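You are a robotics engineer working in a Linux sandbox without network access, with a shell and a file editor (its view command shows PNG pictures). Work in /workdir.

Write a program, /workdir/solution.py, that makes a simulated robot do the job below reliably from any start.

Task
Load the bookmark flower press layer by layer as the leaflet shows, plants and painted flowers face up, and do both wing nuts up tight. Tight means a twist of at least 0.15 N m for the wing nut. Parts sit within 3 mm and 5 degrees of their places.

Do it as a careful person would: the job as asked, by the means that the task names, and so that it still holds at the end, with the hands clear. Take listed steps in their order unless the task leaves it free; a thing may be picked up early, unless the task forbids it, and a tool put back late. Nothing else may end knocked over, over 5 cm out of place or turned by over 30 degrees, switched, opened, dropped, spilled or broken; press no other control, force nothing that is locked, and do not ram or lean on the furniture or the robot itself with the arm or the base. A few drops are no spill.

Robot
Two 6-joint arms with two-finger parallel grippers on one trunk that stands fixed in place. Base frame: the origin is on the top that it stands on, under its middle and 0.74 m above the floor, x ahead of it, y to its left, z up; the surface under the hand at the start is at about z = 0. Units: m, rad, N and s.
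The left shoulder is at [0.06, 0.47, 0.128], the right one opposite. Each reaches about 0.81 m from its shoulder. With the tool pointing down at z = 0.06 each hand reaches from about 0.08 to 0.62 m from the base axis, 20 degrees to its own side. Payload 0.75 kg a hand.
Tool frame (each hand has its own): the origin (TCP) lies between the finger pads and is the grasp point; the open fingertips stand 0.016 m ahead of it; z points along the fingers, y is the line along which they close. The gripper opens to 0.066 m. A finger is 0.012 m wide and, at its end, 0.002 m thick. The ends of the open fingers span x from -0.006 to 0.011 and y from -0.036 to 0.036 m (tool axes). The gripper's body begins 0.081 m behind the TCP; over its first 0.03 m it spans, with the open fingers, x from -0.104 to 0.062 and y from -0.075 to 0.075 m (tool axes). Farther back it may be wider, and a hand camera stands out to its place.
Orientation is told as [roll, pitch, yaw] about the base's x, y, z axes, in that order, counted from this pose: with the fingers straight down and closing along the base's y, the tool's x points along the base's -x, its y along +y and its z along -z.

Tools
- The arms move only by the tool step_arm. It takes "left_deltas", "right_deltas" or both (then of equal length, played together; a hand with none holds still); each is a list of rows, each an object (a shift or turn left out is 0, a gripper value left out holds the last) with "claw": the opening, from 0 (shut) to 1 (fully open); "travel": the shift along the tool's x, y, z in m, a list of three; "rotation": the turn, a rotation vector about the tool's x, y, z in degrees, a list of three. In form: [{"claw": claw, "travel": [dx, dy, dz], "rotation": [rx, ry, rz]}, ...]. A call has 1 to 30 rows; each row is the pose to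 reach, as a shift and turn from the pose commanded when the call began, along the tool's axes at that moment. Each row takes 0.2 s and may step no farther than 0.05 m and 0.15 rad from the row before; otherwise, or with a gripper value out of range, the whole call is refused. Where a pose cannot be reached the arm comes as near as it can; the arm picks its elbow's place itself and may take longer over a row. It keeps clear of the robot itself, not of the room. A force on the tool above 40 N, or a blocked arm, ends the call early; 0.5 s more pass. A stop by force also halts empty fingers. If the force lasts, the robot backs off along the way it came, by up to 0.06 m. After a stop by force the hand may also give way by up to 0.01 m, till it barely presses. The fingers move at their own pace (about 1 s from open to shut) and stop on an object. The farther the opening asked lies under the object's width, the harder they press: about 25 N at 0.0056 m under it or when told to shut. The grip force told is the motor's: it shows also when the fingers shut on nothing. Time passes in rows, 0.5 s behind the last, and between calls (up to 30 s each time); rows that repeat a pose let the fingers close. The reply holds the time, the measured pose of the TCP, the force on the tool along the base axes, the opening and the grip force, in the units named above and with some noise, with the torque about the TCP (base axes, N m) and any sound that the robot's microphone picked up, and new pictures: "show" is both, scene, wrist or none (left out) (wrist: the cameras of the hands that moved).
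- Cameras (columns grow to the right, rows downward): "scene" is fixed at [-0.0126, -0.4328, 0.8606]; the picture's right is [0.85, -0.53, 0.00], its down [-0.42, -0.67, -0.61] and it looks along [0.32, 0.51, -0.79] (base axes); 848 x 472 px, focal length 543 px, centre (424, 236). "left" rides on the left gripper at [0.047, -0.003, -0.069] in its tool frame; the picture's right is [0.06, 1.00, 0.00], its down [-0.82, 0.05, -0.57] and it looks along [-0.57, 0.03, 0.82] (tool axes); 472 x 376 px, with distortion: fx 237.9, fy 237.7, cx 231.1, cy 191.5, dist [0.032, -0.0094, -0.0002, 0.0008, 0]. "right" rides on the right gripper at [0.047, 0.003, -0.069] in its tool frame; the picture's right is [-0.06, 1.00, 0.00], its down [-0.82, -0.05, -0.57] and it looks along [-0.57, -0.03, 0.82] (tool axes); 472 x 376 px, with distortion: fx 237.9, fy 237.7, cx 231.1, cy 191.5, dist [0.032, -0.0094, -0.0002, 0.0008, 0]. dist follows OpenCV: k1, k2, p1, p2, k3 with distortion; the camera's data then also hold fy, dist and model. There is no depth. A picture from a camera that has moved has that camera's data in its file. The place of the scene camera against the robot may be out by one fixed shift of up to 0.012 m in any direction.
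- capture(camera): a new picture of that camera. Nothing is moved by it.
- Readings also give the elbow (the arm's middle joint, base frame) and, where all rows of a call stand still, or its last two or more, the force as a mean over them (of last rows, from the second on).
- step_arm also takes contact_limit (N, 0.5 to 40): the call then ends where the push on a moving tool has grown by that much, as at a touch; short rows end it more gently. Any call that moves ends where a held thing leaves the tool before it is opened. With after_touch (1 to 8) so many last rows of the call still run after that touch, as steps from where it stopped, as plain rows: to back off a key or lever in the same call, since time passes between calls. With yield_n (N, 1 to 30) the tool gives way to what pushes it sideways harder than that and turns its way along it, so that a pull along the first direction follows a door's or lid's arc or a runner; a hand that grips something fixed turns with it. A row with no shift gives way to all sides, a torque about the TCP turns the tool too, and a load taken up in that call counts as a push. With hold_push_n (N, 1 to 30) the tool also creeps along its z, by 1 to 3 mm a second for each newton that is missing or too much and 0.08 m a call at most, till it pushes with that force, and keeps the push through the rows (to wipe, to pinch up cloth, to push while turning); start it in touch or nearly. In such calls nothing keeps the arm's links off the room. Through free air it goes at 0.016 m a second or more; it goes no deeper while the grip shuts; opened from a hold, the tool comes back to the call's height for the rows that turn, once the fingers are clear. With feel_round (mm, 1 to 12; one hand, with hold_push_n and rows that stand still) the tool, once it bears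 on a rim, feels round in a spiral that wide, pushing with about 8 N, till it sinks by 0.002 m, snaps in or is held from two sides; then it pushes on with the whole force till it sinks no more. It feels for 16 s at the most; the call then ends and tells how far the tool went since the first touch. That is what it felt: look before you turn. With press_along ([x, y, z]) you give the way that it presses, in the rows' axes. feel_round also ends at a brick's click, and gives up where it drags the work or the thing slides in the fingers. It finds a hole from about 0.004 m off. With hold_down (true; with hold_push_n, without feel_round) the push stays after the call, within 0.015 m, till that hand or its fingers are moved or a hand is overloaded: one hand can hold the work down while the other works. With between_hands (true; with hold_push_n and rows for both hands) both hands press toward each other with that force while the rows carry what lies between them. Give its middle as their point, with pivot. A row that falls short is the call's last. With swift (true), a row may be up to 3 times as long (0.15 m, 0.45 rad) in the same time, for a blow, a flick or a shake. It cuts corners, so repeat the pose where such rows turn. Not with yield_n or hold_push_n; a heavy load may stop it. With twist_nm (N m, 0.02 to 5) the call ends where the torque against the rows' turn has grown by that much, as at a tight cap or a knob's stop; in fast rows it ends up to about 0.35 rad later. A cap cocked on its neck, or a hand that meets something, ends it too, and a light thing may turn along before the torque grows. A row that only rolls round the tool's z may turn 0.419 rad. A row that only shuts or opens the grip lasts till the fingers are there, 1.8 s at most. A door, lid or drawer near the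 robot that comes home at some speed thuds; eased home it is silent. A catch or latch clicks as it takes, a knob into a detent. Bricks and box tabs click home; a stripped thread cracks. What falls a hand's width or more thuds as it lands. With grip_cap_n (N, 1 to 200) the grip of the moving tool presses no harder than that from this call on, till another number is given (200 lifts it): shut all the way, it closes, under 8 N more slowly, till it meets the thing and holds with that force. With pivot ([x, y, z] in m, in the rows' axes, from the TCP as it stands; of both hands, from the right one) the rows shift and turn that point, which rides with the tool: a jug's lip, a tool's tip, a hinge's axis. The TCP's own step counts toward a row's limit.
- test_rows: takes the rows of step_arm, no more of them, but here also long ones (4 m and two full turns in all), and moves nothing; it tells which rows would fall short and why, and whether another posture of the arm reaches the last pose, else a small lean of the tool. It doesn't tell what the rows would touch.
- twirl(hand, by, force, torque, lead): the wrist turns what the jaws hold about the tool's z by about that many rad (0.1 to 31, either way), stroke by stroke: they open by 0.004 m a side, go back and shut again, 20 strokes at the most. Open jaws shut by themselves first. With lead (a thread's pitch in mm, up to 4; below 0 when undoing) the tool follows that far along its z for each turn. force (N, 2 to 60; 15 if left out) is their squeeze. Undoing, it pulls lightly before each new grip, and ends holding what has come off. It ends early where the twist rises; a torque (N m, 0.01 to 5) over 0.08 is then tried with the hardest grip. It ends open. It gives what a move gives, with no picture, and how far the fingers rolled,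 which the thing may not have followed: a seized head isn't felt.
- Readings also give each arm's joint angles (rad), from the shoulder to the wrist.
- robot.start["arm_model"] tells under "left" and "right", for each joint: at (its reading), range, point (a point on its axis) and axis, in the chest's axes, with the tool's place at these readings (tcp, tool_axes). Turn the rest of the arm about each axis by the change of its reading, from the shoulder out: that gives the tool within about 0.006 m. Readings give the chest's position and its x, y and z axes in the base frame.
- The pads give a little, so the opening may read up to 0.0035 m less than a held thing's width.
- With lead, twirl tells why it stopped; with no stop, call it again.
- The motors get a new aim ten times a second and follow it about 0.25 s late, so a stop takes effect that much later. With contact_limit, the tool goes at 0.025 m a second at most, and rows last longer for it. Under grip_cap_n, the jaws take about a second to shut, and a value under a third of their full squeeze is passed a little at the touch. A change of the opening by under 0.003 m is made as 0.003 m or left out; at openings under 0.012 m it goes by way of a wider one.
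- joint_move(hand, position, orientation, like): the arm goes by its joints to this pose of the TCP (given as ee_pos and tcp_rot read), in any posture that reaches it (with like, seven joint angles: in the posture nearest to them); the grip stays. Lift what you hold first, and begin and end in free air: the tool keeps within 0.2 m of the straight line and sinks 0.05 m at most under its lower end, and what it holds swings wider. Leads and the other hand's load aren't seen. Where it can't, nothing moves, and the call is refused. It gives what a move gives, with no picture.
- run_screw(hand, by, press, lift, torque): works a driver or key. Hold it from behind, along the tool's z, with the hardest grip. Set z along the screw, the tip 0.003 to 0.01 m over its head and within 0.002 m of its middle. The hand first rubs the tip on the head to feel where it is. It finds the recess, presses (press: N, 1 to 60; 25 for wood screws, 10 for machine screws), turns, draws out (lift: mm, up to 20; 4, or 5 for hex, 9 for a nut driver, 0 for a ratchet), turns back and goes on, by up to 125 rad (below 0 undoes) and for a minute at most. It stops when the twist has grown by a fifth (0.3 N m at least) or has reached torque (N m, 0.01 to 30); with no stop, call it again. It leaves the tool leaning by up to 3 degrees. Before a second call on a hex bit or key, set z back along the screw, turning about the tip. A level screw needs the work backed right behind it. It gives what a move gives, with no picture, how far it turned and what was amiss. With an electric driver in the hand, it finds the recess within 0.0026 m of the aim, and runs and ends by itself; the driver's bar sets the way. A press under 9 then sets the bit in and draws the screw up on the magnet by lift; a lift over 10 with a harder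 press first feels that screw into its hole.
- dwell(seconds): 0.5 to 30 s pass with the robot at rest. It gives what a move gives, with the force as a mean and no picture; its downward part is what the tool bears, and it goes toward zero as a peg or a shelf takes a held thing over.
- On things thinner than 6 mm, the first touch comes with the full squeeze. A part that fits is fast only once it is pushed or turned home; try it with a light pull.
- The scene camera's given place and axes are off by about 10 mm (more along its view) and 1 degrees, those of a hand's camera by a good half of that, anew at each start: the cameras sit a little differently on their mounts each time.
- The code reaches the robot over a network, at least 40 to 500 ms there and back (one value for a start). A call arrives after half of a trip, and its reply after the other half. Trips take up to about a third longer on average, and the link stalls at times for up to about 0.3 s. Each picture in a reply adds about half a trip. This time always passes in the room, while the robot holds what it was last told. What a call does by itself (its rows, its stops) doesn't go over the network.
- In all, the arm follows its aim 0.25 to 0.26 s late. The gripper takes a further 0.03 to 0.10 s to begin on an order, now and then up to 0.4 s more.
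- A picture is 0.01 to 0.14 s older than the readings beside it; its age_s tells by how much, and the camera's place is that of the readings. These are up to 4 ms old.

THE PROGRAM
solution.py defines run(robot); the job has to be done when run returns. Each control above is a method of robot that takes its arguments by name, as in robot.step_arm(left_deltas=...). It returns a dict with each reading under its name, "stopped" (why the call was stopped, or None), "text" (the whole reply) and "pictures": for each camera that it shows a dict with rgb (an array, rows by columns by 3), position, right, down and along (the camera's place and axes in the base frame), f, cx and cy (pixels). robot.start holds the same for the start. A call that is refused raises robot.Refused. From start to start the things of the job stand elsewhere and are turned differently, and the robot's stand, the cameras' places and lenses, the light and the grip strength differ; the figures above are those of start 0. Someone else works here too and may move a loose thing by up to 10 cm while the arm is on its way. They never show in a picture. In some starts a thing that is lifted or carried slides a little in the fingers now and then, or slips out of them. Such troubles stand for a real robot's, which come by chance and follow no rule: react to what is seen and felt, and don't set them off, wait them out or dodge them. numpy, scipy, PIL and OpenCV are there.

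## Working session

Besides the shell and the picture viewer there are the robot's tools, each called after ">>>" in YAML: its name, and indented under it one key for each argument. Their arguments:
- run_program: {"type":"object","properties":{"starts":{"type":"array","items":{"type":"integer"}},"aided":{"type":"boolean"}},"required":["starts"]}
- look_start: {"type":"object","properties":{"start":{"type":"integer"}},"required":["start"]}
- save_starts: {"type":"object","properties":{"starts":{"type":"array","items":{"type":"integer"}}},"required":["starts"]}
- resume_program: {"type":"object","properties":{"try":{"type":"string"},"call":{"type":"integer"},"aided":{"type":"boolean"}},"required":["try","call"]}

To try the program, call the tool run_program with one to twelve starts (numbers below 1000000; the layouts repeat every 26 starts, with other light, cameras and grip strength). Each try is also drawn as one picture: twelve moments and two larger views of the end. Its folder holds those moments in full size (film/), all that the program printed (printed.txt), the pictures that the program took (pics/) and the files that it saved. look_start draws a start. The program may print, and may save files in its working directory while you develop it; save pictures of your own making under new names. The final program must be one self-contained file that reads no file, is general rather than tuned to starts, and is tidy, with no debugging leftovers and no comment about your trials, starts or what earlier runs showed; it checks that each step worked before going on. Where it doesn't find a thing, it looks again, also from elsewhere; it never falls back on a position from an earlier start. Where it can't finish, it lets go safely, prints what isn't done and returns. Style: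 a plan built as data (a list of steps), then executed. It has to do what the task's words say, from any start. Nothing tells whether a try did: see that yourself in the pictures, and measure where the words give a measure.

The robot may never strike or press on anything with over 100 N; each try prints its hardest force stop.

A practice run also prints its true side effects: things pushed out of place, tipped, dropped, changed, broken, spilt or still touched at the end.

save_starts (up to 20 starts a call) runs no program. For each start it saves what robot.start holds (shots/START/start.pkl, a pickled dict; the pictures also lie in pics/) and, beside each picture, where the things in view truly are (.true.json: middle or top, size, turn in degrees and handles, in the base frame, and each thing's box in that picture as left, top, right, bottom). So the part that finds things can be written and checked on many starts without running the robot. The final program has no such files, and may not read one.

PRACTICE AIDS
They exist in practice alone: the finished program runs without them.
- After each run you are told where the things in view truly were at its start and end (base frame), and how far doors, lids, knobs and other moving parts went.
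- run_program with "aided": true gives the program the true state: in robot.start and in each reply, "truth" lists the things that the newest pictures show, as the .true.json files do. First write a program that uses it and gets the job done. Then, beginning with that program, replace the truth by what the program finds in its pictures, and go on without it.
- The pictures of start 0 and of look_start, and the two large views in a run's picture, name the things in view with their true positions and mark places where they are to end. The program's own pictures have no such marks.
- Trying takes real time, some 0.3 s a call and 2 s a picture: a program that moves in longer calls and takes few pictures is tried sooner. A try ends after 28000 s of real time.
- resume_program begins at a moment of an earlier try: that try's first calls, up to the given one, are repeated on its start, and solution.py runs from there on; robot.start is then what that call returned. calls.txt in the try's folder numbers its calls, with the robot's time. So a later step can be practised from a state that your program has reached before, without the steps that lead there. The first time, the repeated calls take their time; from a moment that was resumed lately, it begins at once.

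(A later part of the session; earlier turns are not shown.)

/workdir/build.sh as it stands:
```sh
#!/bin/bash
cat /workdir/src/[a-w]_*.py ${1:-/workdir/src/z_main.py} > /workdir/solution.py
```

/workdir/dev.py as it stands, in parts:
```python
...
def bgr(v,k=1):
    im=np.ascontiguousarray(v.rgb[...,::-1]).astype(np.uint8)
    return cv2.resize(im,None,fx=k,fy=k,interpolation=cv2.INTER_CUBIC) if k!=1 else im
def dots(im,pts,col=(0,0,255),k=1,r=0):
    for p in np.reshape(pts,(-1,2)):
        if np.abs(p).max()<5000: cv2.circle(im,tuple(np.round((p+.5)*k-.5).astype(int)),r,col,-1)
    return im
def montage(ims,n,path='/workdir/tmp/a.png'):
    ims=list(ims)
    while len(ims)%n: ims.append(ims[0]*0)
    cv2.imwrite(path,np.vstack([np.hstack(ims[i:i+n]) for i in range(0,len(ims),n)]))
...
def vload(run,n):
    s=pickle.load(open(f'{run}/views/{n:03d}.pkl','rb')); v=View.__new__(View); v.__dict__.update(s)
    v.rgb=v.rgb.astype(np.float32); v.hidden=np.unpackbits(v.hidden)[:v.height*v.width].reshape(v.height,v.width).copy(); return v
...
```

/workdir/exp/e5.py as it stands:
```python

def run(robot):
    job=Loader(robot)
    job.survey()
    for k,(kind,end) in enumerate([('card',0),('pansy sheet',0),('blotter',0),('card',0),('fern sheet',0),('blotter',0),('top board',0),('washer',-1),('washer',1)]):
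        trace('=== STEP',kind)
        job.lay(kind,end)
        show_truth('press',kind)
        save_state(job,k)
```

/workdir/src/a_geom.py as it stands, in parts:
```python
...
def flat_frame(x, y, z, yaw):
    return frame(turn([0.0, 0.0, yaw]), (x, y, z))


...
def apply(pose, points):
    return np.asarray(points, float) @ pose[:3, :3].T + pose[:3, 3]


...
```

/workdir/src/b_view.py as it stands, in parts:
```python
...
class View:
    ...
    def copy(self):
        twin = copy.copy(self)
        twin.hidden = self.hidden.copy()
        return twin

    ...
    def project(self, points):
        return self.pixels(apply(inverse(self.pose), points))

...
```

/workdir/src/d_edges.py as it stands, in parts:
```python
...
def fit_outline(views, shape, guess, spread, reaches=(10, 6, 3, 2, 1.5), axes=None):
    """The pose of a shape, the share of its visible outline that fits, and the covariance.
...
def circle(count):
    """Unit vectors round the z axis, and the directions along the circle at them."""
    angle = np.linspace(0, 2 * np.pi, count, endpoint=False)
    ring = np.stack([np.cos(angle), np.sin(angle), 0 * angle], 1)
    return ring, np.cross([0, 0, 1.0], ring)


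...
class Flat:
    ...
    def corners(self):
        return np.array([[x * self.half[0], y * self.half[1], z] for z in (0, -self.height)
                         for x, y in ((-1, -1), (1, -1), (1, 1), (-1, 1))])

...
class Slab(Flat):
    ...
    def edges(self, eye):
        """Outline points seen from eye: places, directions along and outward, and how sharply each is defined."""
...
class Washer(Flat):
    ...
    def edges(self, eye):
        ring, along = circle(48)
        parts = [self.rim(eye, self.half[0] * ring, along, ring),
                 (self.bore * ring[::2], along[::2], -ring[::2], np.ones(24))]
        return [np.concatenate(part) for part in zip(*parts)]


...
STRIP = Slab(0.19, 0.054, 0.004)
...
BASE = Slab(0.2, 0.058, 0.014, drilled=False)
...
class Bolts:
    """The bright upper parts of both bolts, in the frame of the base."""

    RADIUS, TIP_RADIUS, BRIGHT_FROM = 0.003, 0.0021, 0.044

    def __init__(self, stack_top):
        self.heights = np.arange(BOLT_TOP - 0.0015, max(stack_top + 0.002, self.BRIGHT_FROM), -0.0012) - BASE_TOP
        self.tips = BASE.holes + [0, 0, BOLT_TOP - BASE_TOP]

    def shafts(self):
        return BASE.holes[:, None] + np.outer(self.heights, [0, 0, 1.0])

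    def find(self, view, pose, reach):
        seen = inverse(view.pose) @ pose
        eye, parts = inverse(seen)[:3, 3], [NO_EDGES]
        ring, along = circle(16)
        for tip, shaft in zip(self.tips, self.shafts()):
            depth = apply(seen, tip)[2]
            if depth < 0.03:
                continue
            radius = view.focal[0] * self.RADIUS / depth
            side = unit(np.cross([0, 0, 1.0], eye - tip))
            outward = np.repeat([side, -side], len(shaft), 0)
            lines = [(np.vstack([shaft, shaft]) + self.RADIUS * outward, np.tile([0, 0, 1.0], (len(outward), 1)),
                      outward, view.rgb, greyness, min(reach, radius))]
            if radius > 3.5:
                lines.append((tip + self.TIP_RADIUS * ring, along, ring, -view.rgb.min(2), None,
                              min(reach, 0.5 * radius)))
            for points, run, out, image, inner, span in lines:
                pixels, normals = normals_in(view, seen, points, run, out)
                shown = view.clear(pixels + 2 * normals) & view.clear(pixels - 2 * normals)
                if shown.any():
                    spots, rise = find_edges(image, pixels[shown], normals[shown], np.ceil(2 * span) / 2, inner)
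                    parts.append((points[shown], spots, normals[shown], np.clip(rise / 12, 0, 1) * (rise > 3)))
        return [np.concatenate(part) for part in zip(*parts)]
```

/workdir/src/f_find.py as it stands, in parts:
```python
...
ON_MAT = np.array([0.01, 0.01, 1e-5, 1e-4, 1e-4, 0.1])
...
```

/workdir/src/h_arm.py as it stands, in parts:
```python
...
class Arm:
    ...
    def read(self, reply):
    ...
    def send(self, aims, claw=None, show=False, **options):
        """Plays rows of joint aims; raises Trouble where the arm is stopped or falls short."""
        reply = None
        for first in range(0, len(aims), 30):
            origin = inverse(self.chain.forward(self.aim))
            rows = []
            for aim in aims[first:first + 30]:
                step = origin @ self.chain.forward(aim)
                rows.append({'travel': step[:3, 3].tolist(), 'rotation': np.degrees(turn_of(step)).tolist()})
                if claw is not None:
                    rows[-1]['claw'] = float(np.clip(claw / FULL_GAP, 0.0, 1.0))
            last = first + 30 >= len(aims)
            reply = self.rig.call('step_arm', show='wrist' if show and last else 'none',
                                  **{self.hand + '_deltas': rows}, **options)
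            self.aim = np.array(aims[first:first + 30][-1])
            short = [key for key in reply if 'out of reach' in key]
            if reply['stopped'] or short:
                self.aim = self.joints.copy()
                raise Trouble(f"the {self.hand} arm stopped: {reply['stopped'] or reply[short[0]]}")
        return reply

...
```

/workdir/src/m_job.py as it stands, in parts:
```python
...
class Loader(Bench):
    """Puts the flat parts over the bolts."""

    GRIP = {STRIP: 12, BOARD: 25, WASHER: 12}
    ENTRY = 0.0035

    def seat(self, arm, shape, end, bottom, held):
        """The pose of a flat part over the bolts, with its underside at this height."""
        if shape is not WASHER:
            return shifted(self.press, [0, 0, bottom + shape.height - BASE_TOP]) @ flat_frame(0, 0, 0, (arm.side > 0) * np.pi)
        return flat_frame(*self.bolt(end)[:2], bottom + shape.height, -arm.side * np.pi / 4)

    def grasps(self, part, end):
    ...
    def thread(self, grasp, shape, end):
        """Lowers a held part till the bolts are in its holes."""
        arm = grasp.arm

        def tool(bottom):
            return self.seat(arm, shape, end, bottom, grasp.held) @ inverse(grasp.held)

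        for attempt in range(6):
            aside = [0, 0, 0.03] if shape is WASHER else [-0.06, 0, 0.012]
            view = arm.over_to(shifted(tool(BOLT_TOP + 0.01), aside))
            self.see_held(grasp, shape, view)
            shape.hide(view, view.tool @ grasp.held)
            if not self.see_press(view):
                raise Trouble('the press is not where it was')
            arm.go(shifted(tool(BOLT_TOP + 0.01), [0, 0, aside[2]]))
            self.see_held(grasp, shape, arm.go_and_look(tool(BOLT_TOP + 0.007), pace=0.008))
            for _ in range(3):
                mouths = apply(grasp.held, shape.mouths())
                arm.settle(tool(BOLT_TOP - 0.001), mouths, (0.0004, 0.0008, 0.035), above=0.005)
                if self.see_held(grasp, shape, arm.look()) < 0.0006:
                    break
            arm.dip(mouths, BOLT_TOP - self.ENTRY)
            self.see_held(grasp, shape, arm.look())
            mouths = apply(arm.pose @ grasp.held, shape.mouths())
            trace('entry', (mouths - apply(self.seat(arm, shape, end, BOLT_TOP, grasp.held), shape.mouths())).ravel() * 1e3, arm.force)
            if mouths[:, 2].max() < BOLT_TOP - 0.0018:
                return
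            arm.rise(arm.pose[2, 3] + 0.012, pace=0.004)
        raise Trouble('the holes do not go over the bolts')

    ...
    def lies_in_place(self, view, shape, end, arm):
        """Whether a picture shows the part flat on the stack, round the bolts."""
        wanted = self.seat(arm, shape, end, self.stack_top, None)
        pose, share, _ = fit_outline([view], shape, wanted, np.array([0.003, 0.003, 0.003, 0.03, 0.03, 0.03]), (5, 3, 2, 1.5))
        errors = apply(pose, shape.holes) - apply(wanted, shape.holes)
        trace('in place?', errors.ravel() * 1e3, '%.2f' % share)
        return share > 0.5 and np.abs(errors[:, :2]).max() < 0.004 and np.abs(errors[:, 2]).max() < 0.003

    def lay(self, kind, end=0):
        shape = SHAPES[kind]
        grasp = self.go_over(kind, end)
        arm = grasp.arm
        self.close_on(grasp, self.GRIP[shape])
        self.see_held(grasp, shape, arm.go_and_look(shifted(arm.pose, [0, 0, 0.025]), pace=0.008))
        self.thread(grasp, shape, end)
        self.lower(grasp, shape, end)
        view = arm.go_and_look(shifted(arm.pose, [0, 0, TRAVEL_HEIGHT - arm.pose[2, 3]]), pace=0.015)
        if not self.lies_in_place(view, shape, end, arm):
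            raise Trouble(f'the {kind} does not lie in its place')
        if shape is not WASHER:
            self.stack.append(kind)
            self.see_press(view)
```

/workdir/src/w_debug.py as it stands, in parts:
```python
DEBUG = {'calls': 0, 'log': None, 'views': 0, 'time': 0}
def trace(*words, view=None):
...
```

```bash
cd /workdir && cut -c1-230 runs/008_start3/trace.txt; cat >> dev.py <<'E'
def show(run,ns,k=1.3,n=3):
    ims=[]
    for i in ns:
        im=bgr(vload(run,i),k); cv2.putText(im,str(i),(5,20),0,.7,(0,0,255),2); ims.append(im)
    montage(ims,n)
E
cat > v.py <<'E'
import sys
from dev import *
run=glob.glob('/workdir/runs/'+sys.argv[1]+'*')[0]; ns=[int(a) for a in sys.argv[2:]]
show(run,ns,1.3 if len(ns)>4 else 1.8,3 if len(ns)>4 else min(2,len(ns)))
E
ls runs/008_start3/views | tail -1
```

```text
c2 t0 v1 look left n 792 surprise [-0.4  0.7 -0.1 -2.4 -0.6 -0.2] odd 0 tool [-135.8  284.5  217.8]
c2 t0 noted [('card', [-100.0, 255.0, 21.0]), ('blotter', [90.0, 255.0, 21.0]), ('fern sheet', [-5.0, 255.0, 21.0])]
c4 t0 v2 look right n 986 surprise [ 0.015  0.222  0.085 -0.521  0.295 -0.145] odd 0 tool [-132.9 -256.8  215.7]
c4 t0 noted [('card', [90.0, -255.0, 21.0]), ('blotter', [-100.0, -255.0, 21.0]), ('pansy sheet', [-5.0, -255.0, 21.0]), ('washer', [-115.0, -25.0, 19.0])]
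c6 t14 v3 look left n 2104 surprise [-4.9 -2.7  1.1 -5.8 -0.1  0.3] odd 2 tool [-45.9 127.4 169.9]
c6 t14 noted [('washer', [-115.0, 25.0, 19.0]), ('washer', [-115.0, -25.0, 19.0])]
c6 t14 === STEP card
c7 t19 v4 look left n 1473 surprise [ 1.1  0.4  0.2 -0.9  0.7 -0.7] odd 3 tool [-97.4 312.8 111.8]
c7 t19 noted [('card', [-100.0, 255.0, 21.0]), ('fern sheet', [-5.0, 255.0, 21.0])]
c8 t22 v5 look left n 1132 surprise [ 0.  -0.4 -0.1  1.1  0.3 -1.7] odd 3 tool [-100.2  313.4   52.9]
c8 t22 grasp card left [-100.  255.   21.] -89.9682426381072 held [-59.  -0.   7.] cost 0.00
c10 t25 settle 2 worst 0.39
c12 t28 settle 1 worst 0.55
c13 t31 gripped 0.0534 off [-1.  -0.8 -1.9  6.3  4.9 -3.8]
c14 t33 v6 look left n 851 surprise [-0.078  0.178 -0.042 -0.05   0.163  0.708] odd 1 tool [-101.9  314.4   51.3]
c14 t33 held [ -0.9  -0.5  -0.4  -1.  -23.5  -7.1] 0.91
c15 t37 v7 look left n 849 surprise [-0.527 -0.239 -0.091 -0.823 -0.105  0.39 ] odd 1 tool [-79.2  60.1  92.5]
c15 t37 held [ 0.1 -0.1  0.1 -5.8  0.  -0.2] 0.89
c15 t37 press [-15.3  -0.1] 0.89 [-15.3   0.1] 90.02 0.74 [0.1 0.1 1.2]
c17 t40 v8 look left n 1212 surprise [-0.3 -0.1 -0.3 -0.  -0.9  0.4] odd 2 tool [-15.3  57.9  84.8]
c17 t40 held [-0.2  0.1 -0.   7.7  1.7  0.3] 0.91
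c31 t60 settle 14 worst 1.40
c32 t0 v9 look left n 1240 surprise [ 0.169 -0.058  0.134 -0.362 -0.057 -0.285] odd 1 tool [-14.8  59.3  81.5]
c32 t0 held [-0.071 -0.012  0.033 -0.378  0.347  0.126] 0.91
c34 t0 v10 look left n 1232 surprise [ 0.092  0.114 -0.186  0.632  0.34  -0.267] odd 1 tool [-14.9  59.4  75.7]
c34 t0 held [0.  0.  0.  3.9 0.6 0.4] 0.87
c34 t0 entry [ 0.4  0.2 -2.   0.   0.2 -4.1] [-4.7  6.7  1.5]
c35 t66 lower [-0.6 -1.3 22.6  1.9  5.2  0.1] [ 12.4 -18.4  -0.5]
c36 t67 lower [ 0.5 -0.1 12.  -3.   3.1  3.7] [-0.3 -0.7  4. ]
c37 t70 lower [-0.4 -1.   0.7 -2.8  2.9  2.9] [ 1.3 -1.9  5.1]
c39 t74 v11 look left n 1805 surprise [-0.  -0.1  0.2  0.1  0.6 -1. ] odd 2 tool [-17.4  60.  102.5]
c39 t74 in place? [-0.  -0.5  6.   0.1 -0.4  1.5] 0.86
011.pkl
```

```bash
cd /workdir && python v.py 008 5 6 7 9 10 11; ls runs/008_start3/film
```

```text
00_0s.png
01_6s.png
02_14s.png
03_22s.png
04_27s.png
05_33s.png
06_45s.png
07_50s.png
08_56s.png
09_63s.png
10_70s.png
11_74s.png
```

View /workdir/tmp/a.png

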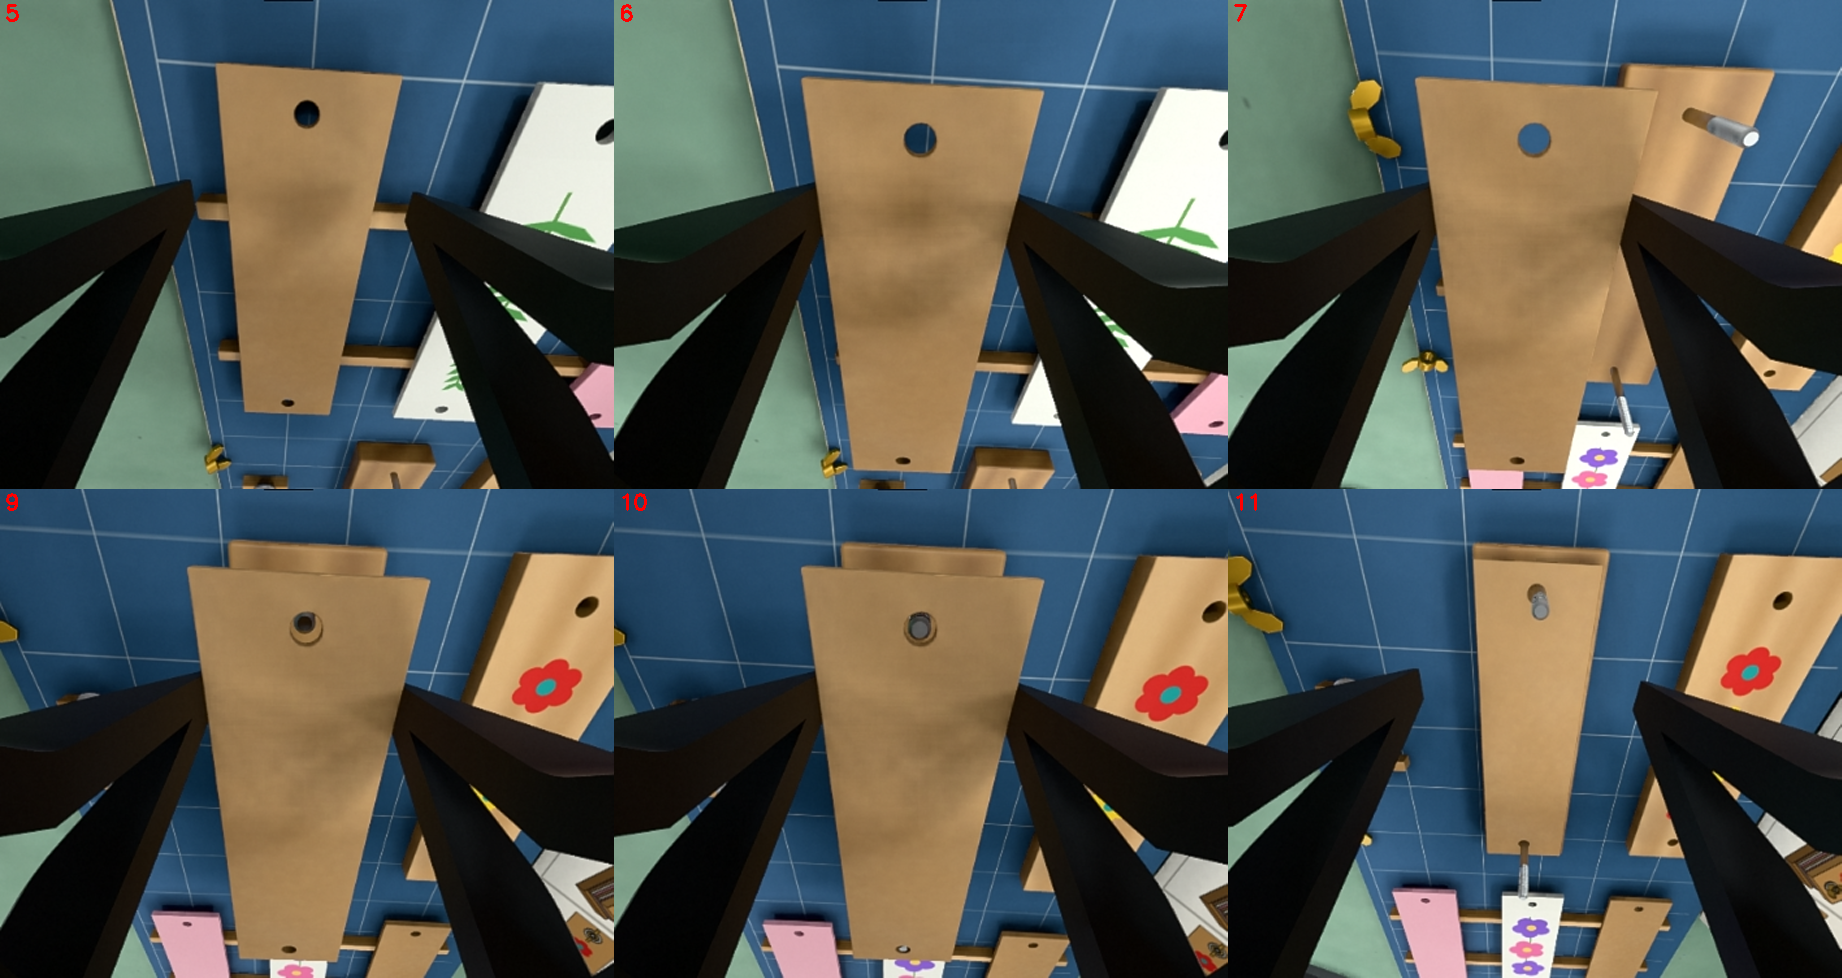

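View /workdir/runs/008_start3/film.png

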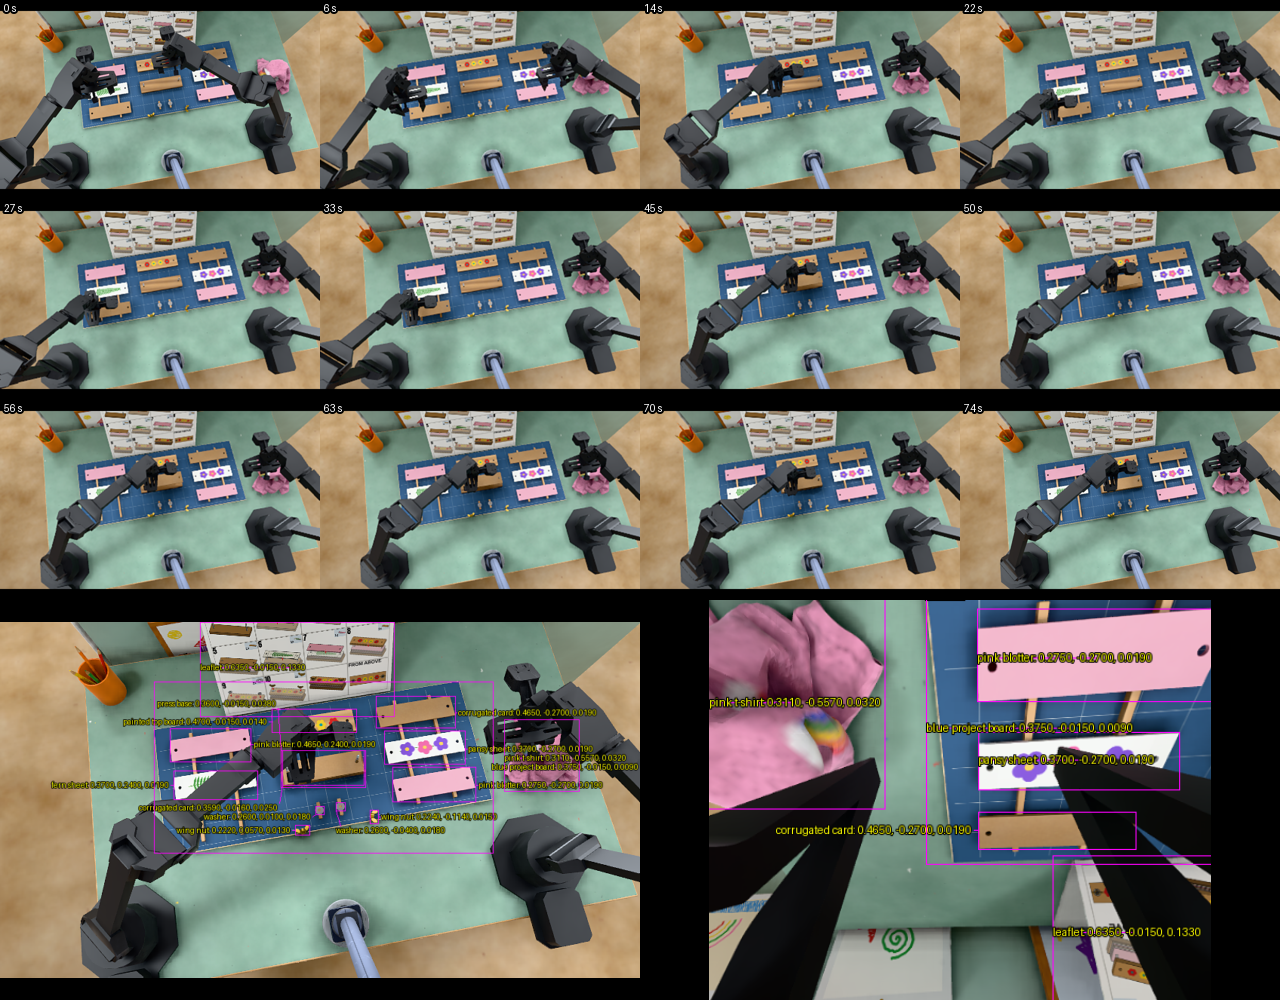

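```bash
cd /workdir && cat > t.py <<'E'
from dev import *
v=vload('runs/008_start3',11); k=6
W=flat_frame(-.0153,.0001,.026,-np.pi/2); ims=[]
P,sh,c=fit_outline([v],STRIP,W,np.array([0.003, 0.003, 0.003, 0.03, 0.03, 0.03]), (5, 3, 2, 1.5)); print(P[:3,3],sh,np.sqrt(np.diag(c)))
for T in (W,P):
    im=bgr(v,k); dots(im,v.project(apply(T,STRIP.corners())),(0,0,255),k,2); dots(im,v.project(apply(T,STRIP.edges(np.array([-.1,0,.15]))[0])),(0,255,0),k,1)
    dots(im,v.project(apply(flat_frame(-.015,0,.022,np.pi/2),BASE.corners())),(255,0,0),k,2)
    ims.append(im[30*k:300*k,175*k:305*k])
montage(ims,2)
E
python t.py
```

```text
[-0.0153 -0.0003  0.0297] 0.85625 [0.0001 0.0002 0.0004 0.0039 0.0166 0.0016]
```

View /workdir/tmp/a.png

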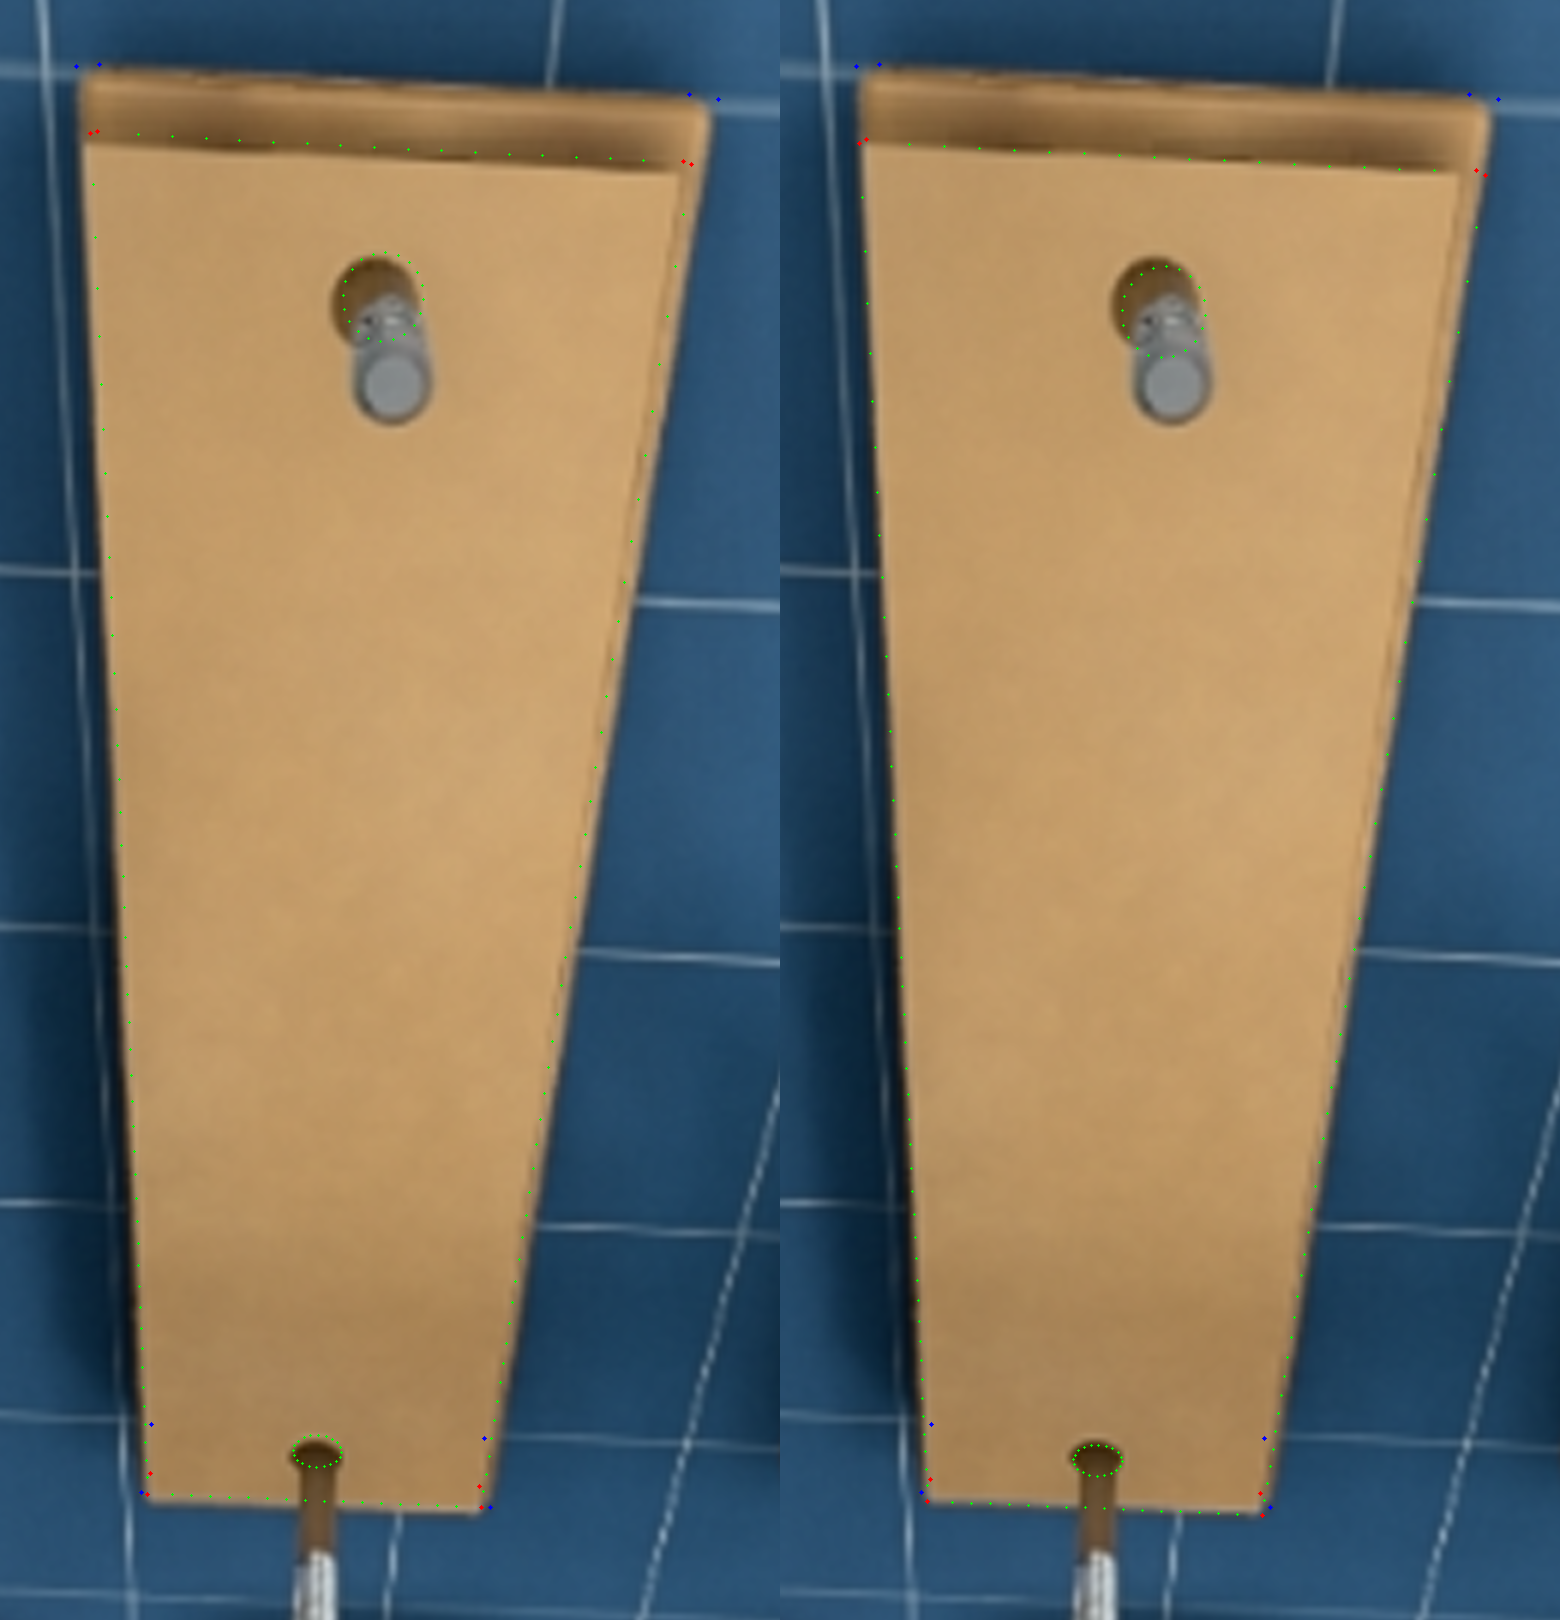

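```bash
cd /workdir && python - <<'E'
s=open('/workdir/src/d_edges.py').read()
old=s[s.index("            outward = np.repeat([side, -side]"):s.index("            for points, run, out, image, inner, span in lines:")]
new='''            outward = np.repeat([side, -side], len(shaft), 0)
            lines = [(np.vstack([shaft, shaft]) + self.RADIUS * outward, np.tile([0, 0, 1.0], (len(outward), 1)),
                      outward, view.rgb, greyness, min(reach, radius))]
            if radius > 3.5:
                away = ring @ (tip - eye) / (eye - tip)[2]
                far = away > 0.3 * away.max()
                crest = np.where(away[:, None] > 1, self.TIP_RADIUS * ring, self.RADIUS * ring - [0, 0, self.CHAMFER])
                lines.append((tip + crest[far], along[far], ring[far], view.rgb, greyness, min(reach, 0.5 * radius)))
                lines.append((tip + self.TIP_RADIUS * ring[~far], along[~far], ring[~far], -view.rgb.min(2), None,
                              min(reach, 0.3 * radius)))
'''
s=s.replace(old,new).replace("ring, along = circle(16)\n        for tip","ring, along = circle(24)\n        for tip")
s=s.replace("RADIUS, TIP_RADIUS, BRIGHT_FROM = 0.003, 0.0021, 0.044","RADIUS, TIP_RADIUS, CHAMFER, BRIGHT_FROM = 0.003, 0.0021, 0.0009, 0.044")
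open('/workdir/src/d_edges.py','w').write(s)
s=open('/workdir/src/m_job.py').read()
s=s.replace("(0.0004, 0.0008, 0.035), above=0.005)","(0.0005, 0.0015, 0.035), above=0.005)").replace("ENTRY = 0.0035","ENTRY = 0.0045")
old=s[s.index("        pose, share, _ = fit_outline([view], shape, wanted, np.array([0.003"):s.index("    def lay(")]
new='''        pose, share, _ = fit_outline([view], shape, wanted, ON_MAT * [0.1, 0.1, 1, 1, 1, 0.1], (4, 3, 2, 1.5))
        errors = apply(pose, shape.holes) - apply(wanted, shape.holes)
        trace('in place?', errors.ravel() * 1e3, '%.2f' % share)
        return share > 0.45 and np.abs(errors).max() < 0.0035

'''
s=s.replace(old,new)
open('/workdir/src/m_job.py','w').write(s)
s=open('/workdir/src/h_arm.py').read()
s=s.replace("            short = [key for key in reply","            trace_joints(self, rows)\n            short = [key for key in reply")
open('/workdir/src/h_arm.py','w').write(s)
s=open('/workdir/src/w_debug.py').read()
s+='''

def trace_joints(arm, rows):
    if DEBUG.get('offline'):
        return
    if 'jlog' not in DEBUG:
        DEBUG['jlog'] = open('joints.txt', 'w', buffering=1)
    last = DEBUG.get('last' + arm.hand, (arm.aim, arm.joints))
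    DEBUG['last' + arm.hand] = (arm.aim.copy(), arm.joints.copy())
    f = lambda v: ' '.join('%6.1f' % x for x in v * 1e3)
    DEBUG['jlog'].write('c%d %s n%d daim %s | dq %s | lag %s | sag %s | gap %.1f F %s\\n' % (DEBUG['calls'], arm.hand[0], len(rows), f(arm.aim - last[0]), f(arm.joints - last[1]), f(arm.aim - arm.joints), f(arm.sag), arm.gap * 1e3, arm.force))
'''
open('/workdir/src/w_debug.py','w').write(s)
E
./build.sh exp/e5.py; python -c "import solution"
```

```text
(no output)
```

>>> run_program:
  starts: [3]
  aided: true

```text
start 3: the program ran to its end; ended at 414 s after 212 calls; force stops 0; side effects: none; picture: runs/009_start3/film.png
truly, at the start (base frame, m): corrugated card middle [0.275, 0.24, 0.019], turned -90.0 degrees; pansy sheet middle [0.37, -0.27, 0.019], turned -90.0 degrees; pink blotter middle [0.465, 0.24, 0.019], turned -90.0 degrees; corrugated card middle [0.465, -0.27, 0.019], turned -90.0 degrees; fern sheet middle [0.37, 0.24, 0.019], turned -90.0 degrees; pink blotter middle [0.275, -0.27, 0.019], turned -90.0 degrees; painted top board middle [0.47, -0.015, 0.014], turned -90.0 degrees; washer middle [0.26, 0.01, 0.018], turned -90.0 degrees; washer middle [0.26, -0.04, 0.018], turned -90.0 degrees; wing nut middle [0.222, 0.057, 0.013], turned 99.0 degrees; wing nut middle [0.222, -0.113, 0.015], turned -17.0 degrees; press base middle [0.36, -0.015, 0.038], turned -90.0 degrees; blue project board middle [0.375, -0.015, 0.009], turned -90.0 degrees; leaflet middle [0.635, -0.015, 0.133], turned -90.0 degrees
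truly, at the end (base frame, m): corrugated card middle [0.359, -0.015, 0.025], turned -89.0 degrees; pansy sheet middle [0.359, -0.015, 0.029], turned -89.0 degrees; fern sheet middle [0.358, -0.016, 0.041], turned -90.0 degrees; pink blotter middle [0.359, -0.014, 0.033], turned -90.0 degrees; painted top board middle [0.36, -0.015, 0.052], turned -90.0 degrees; washer middle [0.359, 0.068, 0.059], turned -135.0 degrees; washer middle [0.359, -0.098, 0.059], turned -45.0 degrees; wing nut middle [0.222, 0.057, 0.013], turned 99.0 degrees; wing nut middle [0.224, -0.114, 0.015], turned -17.0 degrees; press base middle [0.359, -0.015, 0.038], turned -90.0 degrees; blue project board middle [0.375, -0.015, 0.009], turned -90.0 degrees; pink t-shirt middle [0.311, -0.557, 0.032], its own corners (two of the hem, then the upper outer ends) [[0.209, -0.584, 0.002], [0.298, -0.599, 0.001], [0.384, -0.629, 0.003], [0.273, -0.464, 0.001]], the middle of its top edge [0.407, -0.523, 0.009], 23% lying open; leaflet middle [0.635, -0.015, 0.133], turned -90.0 degrees
```

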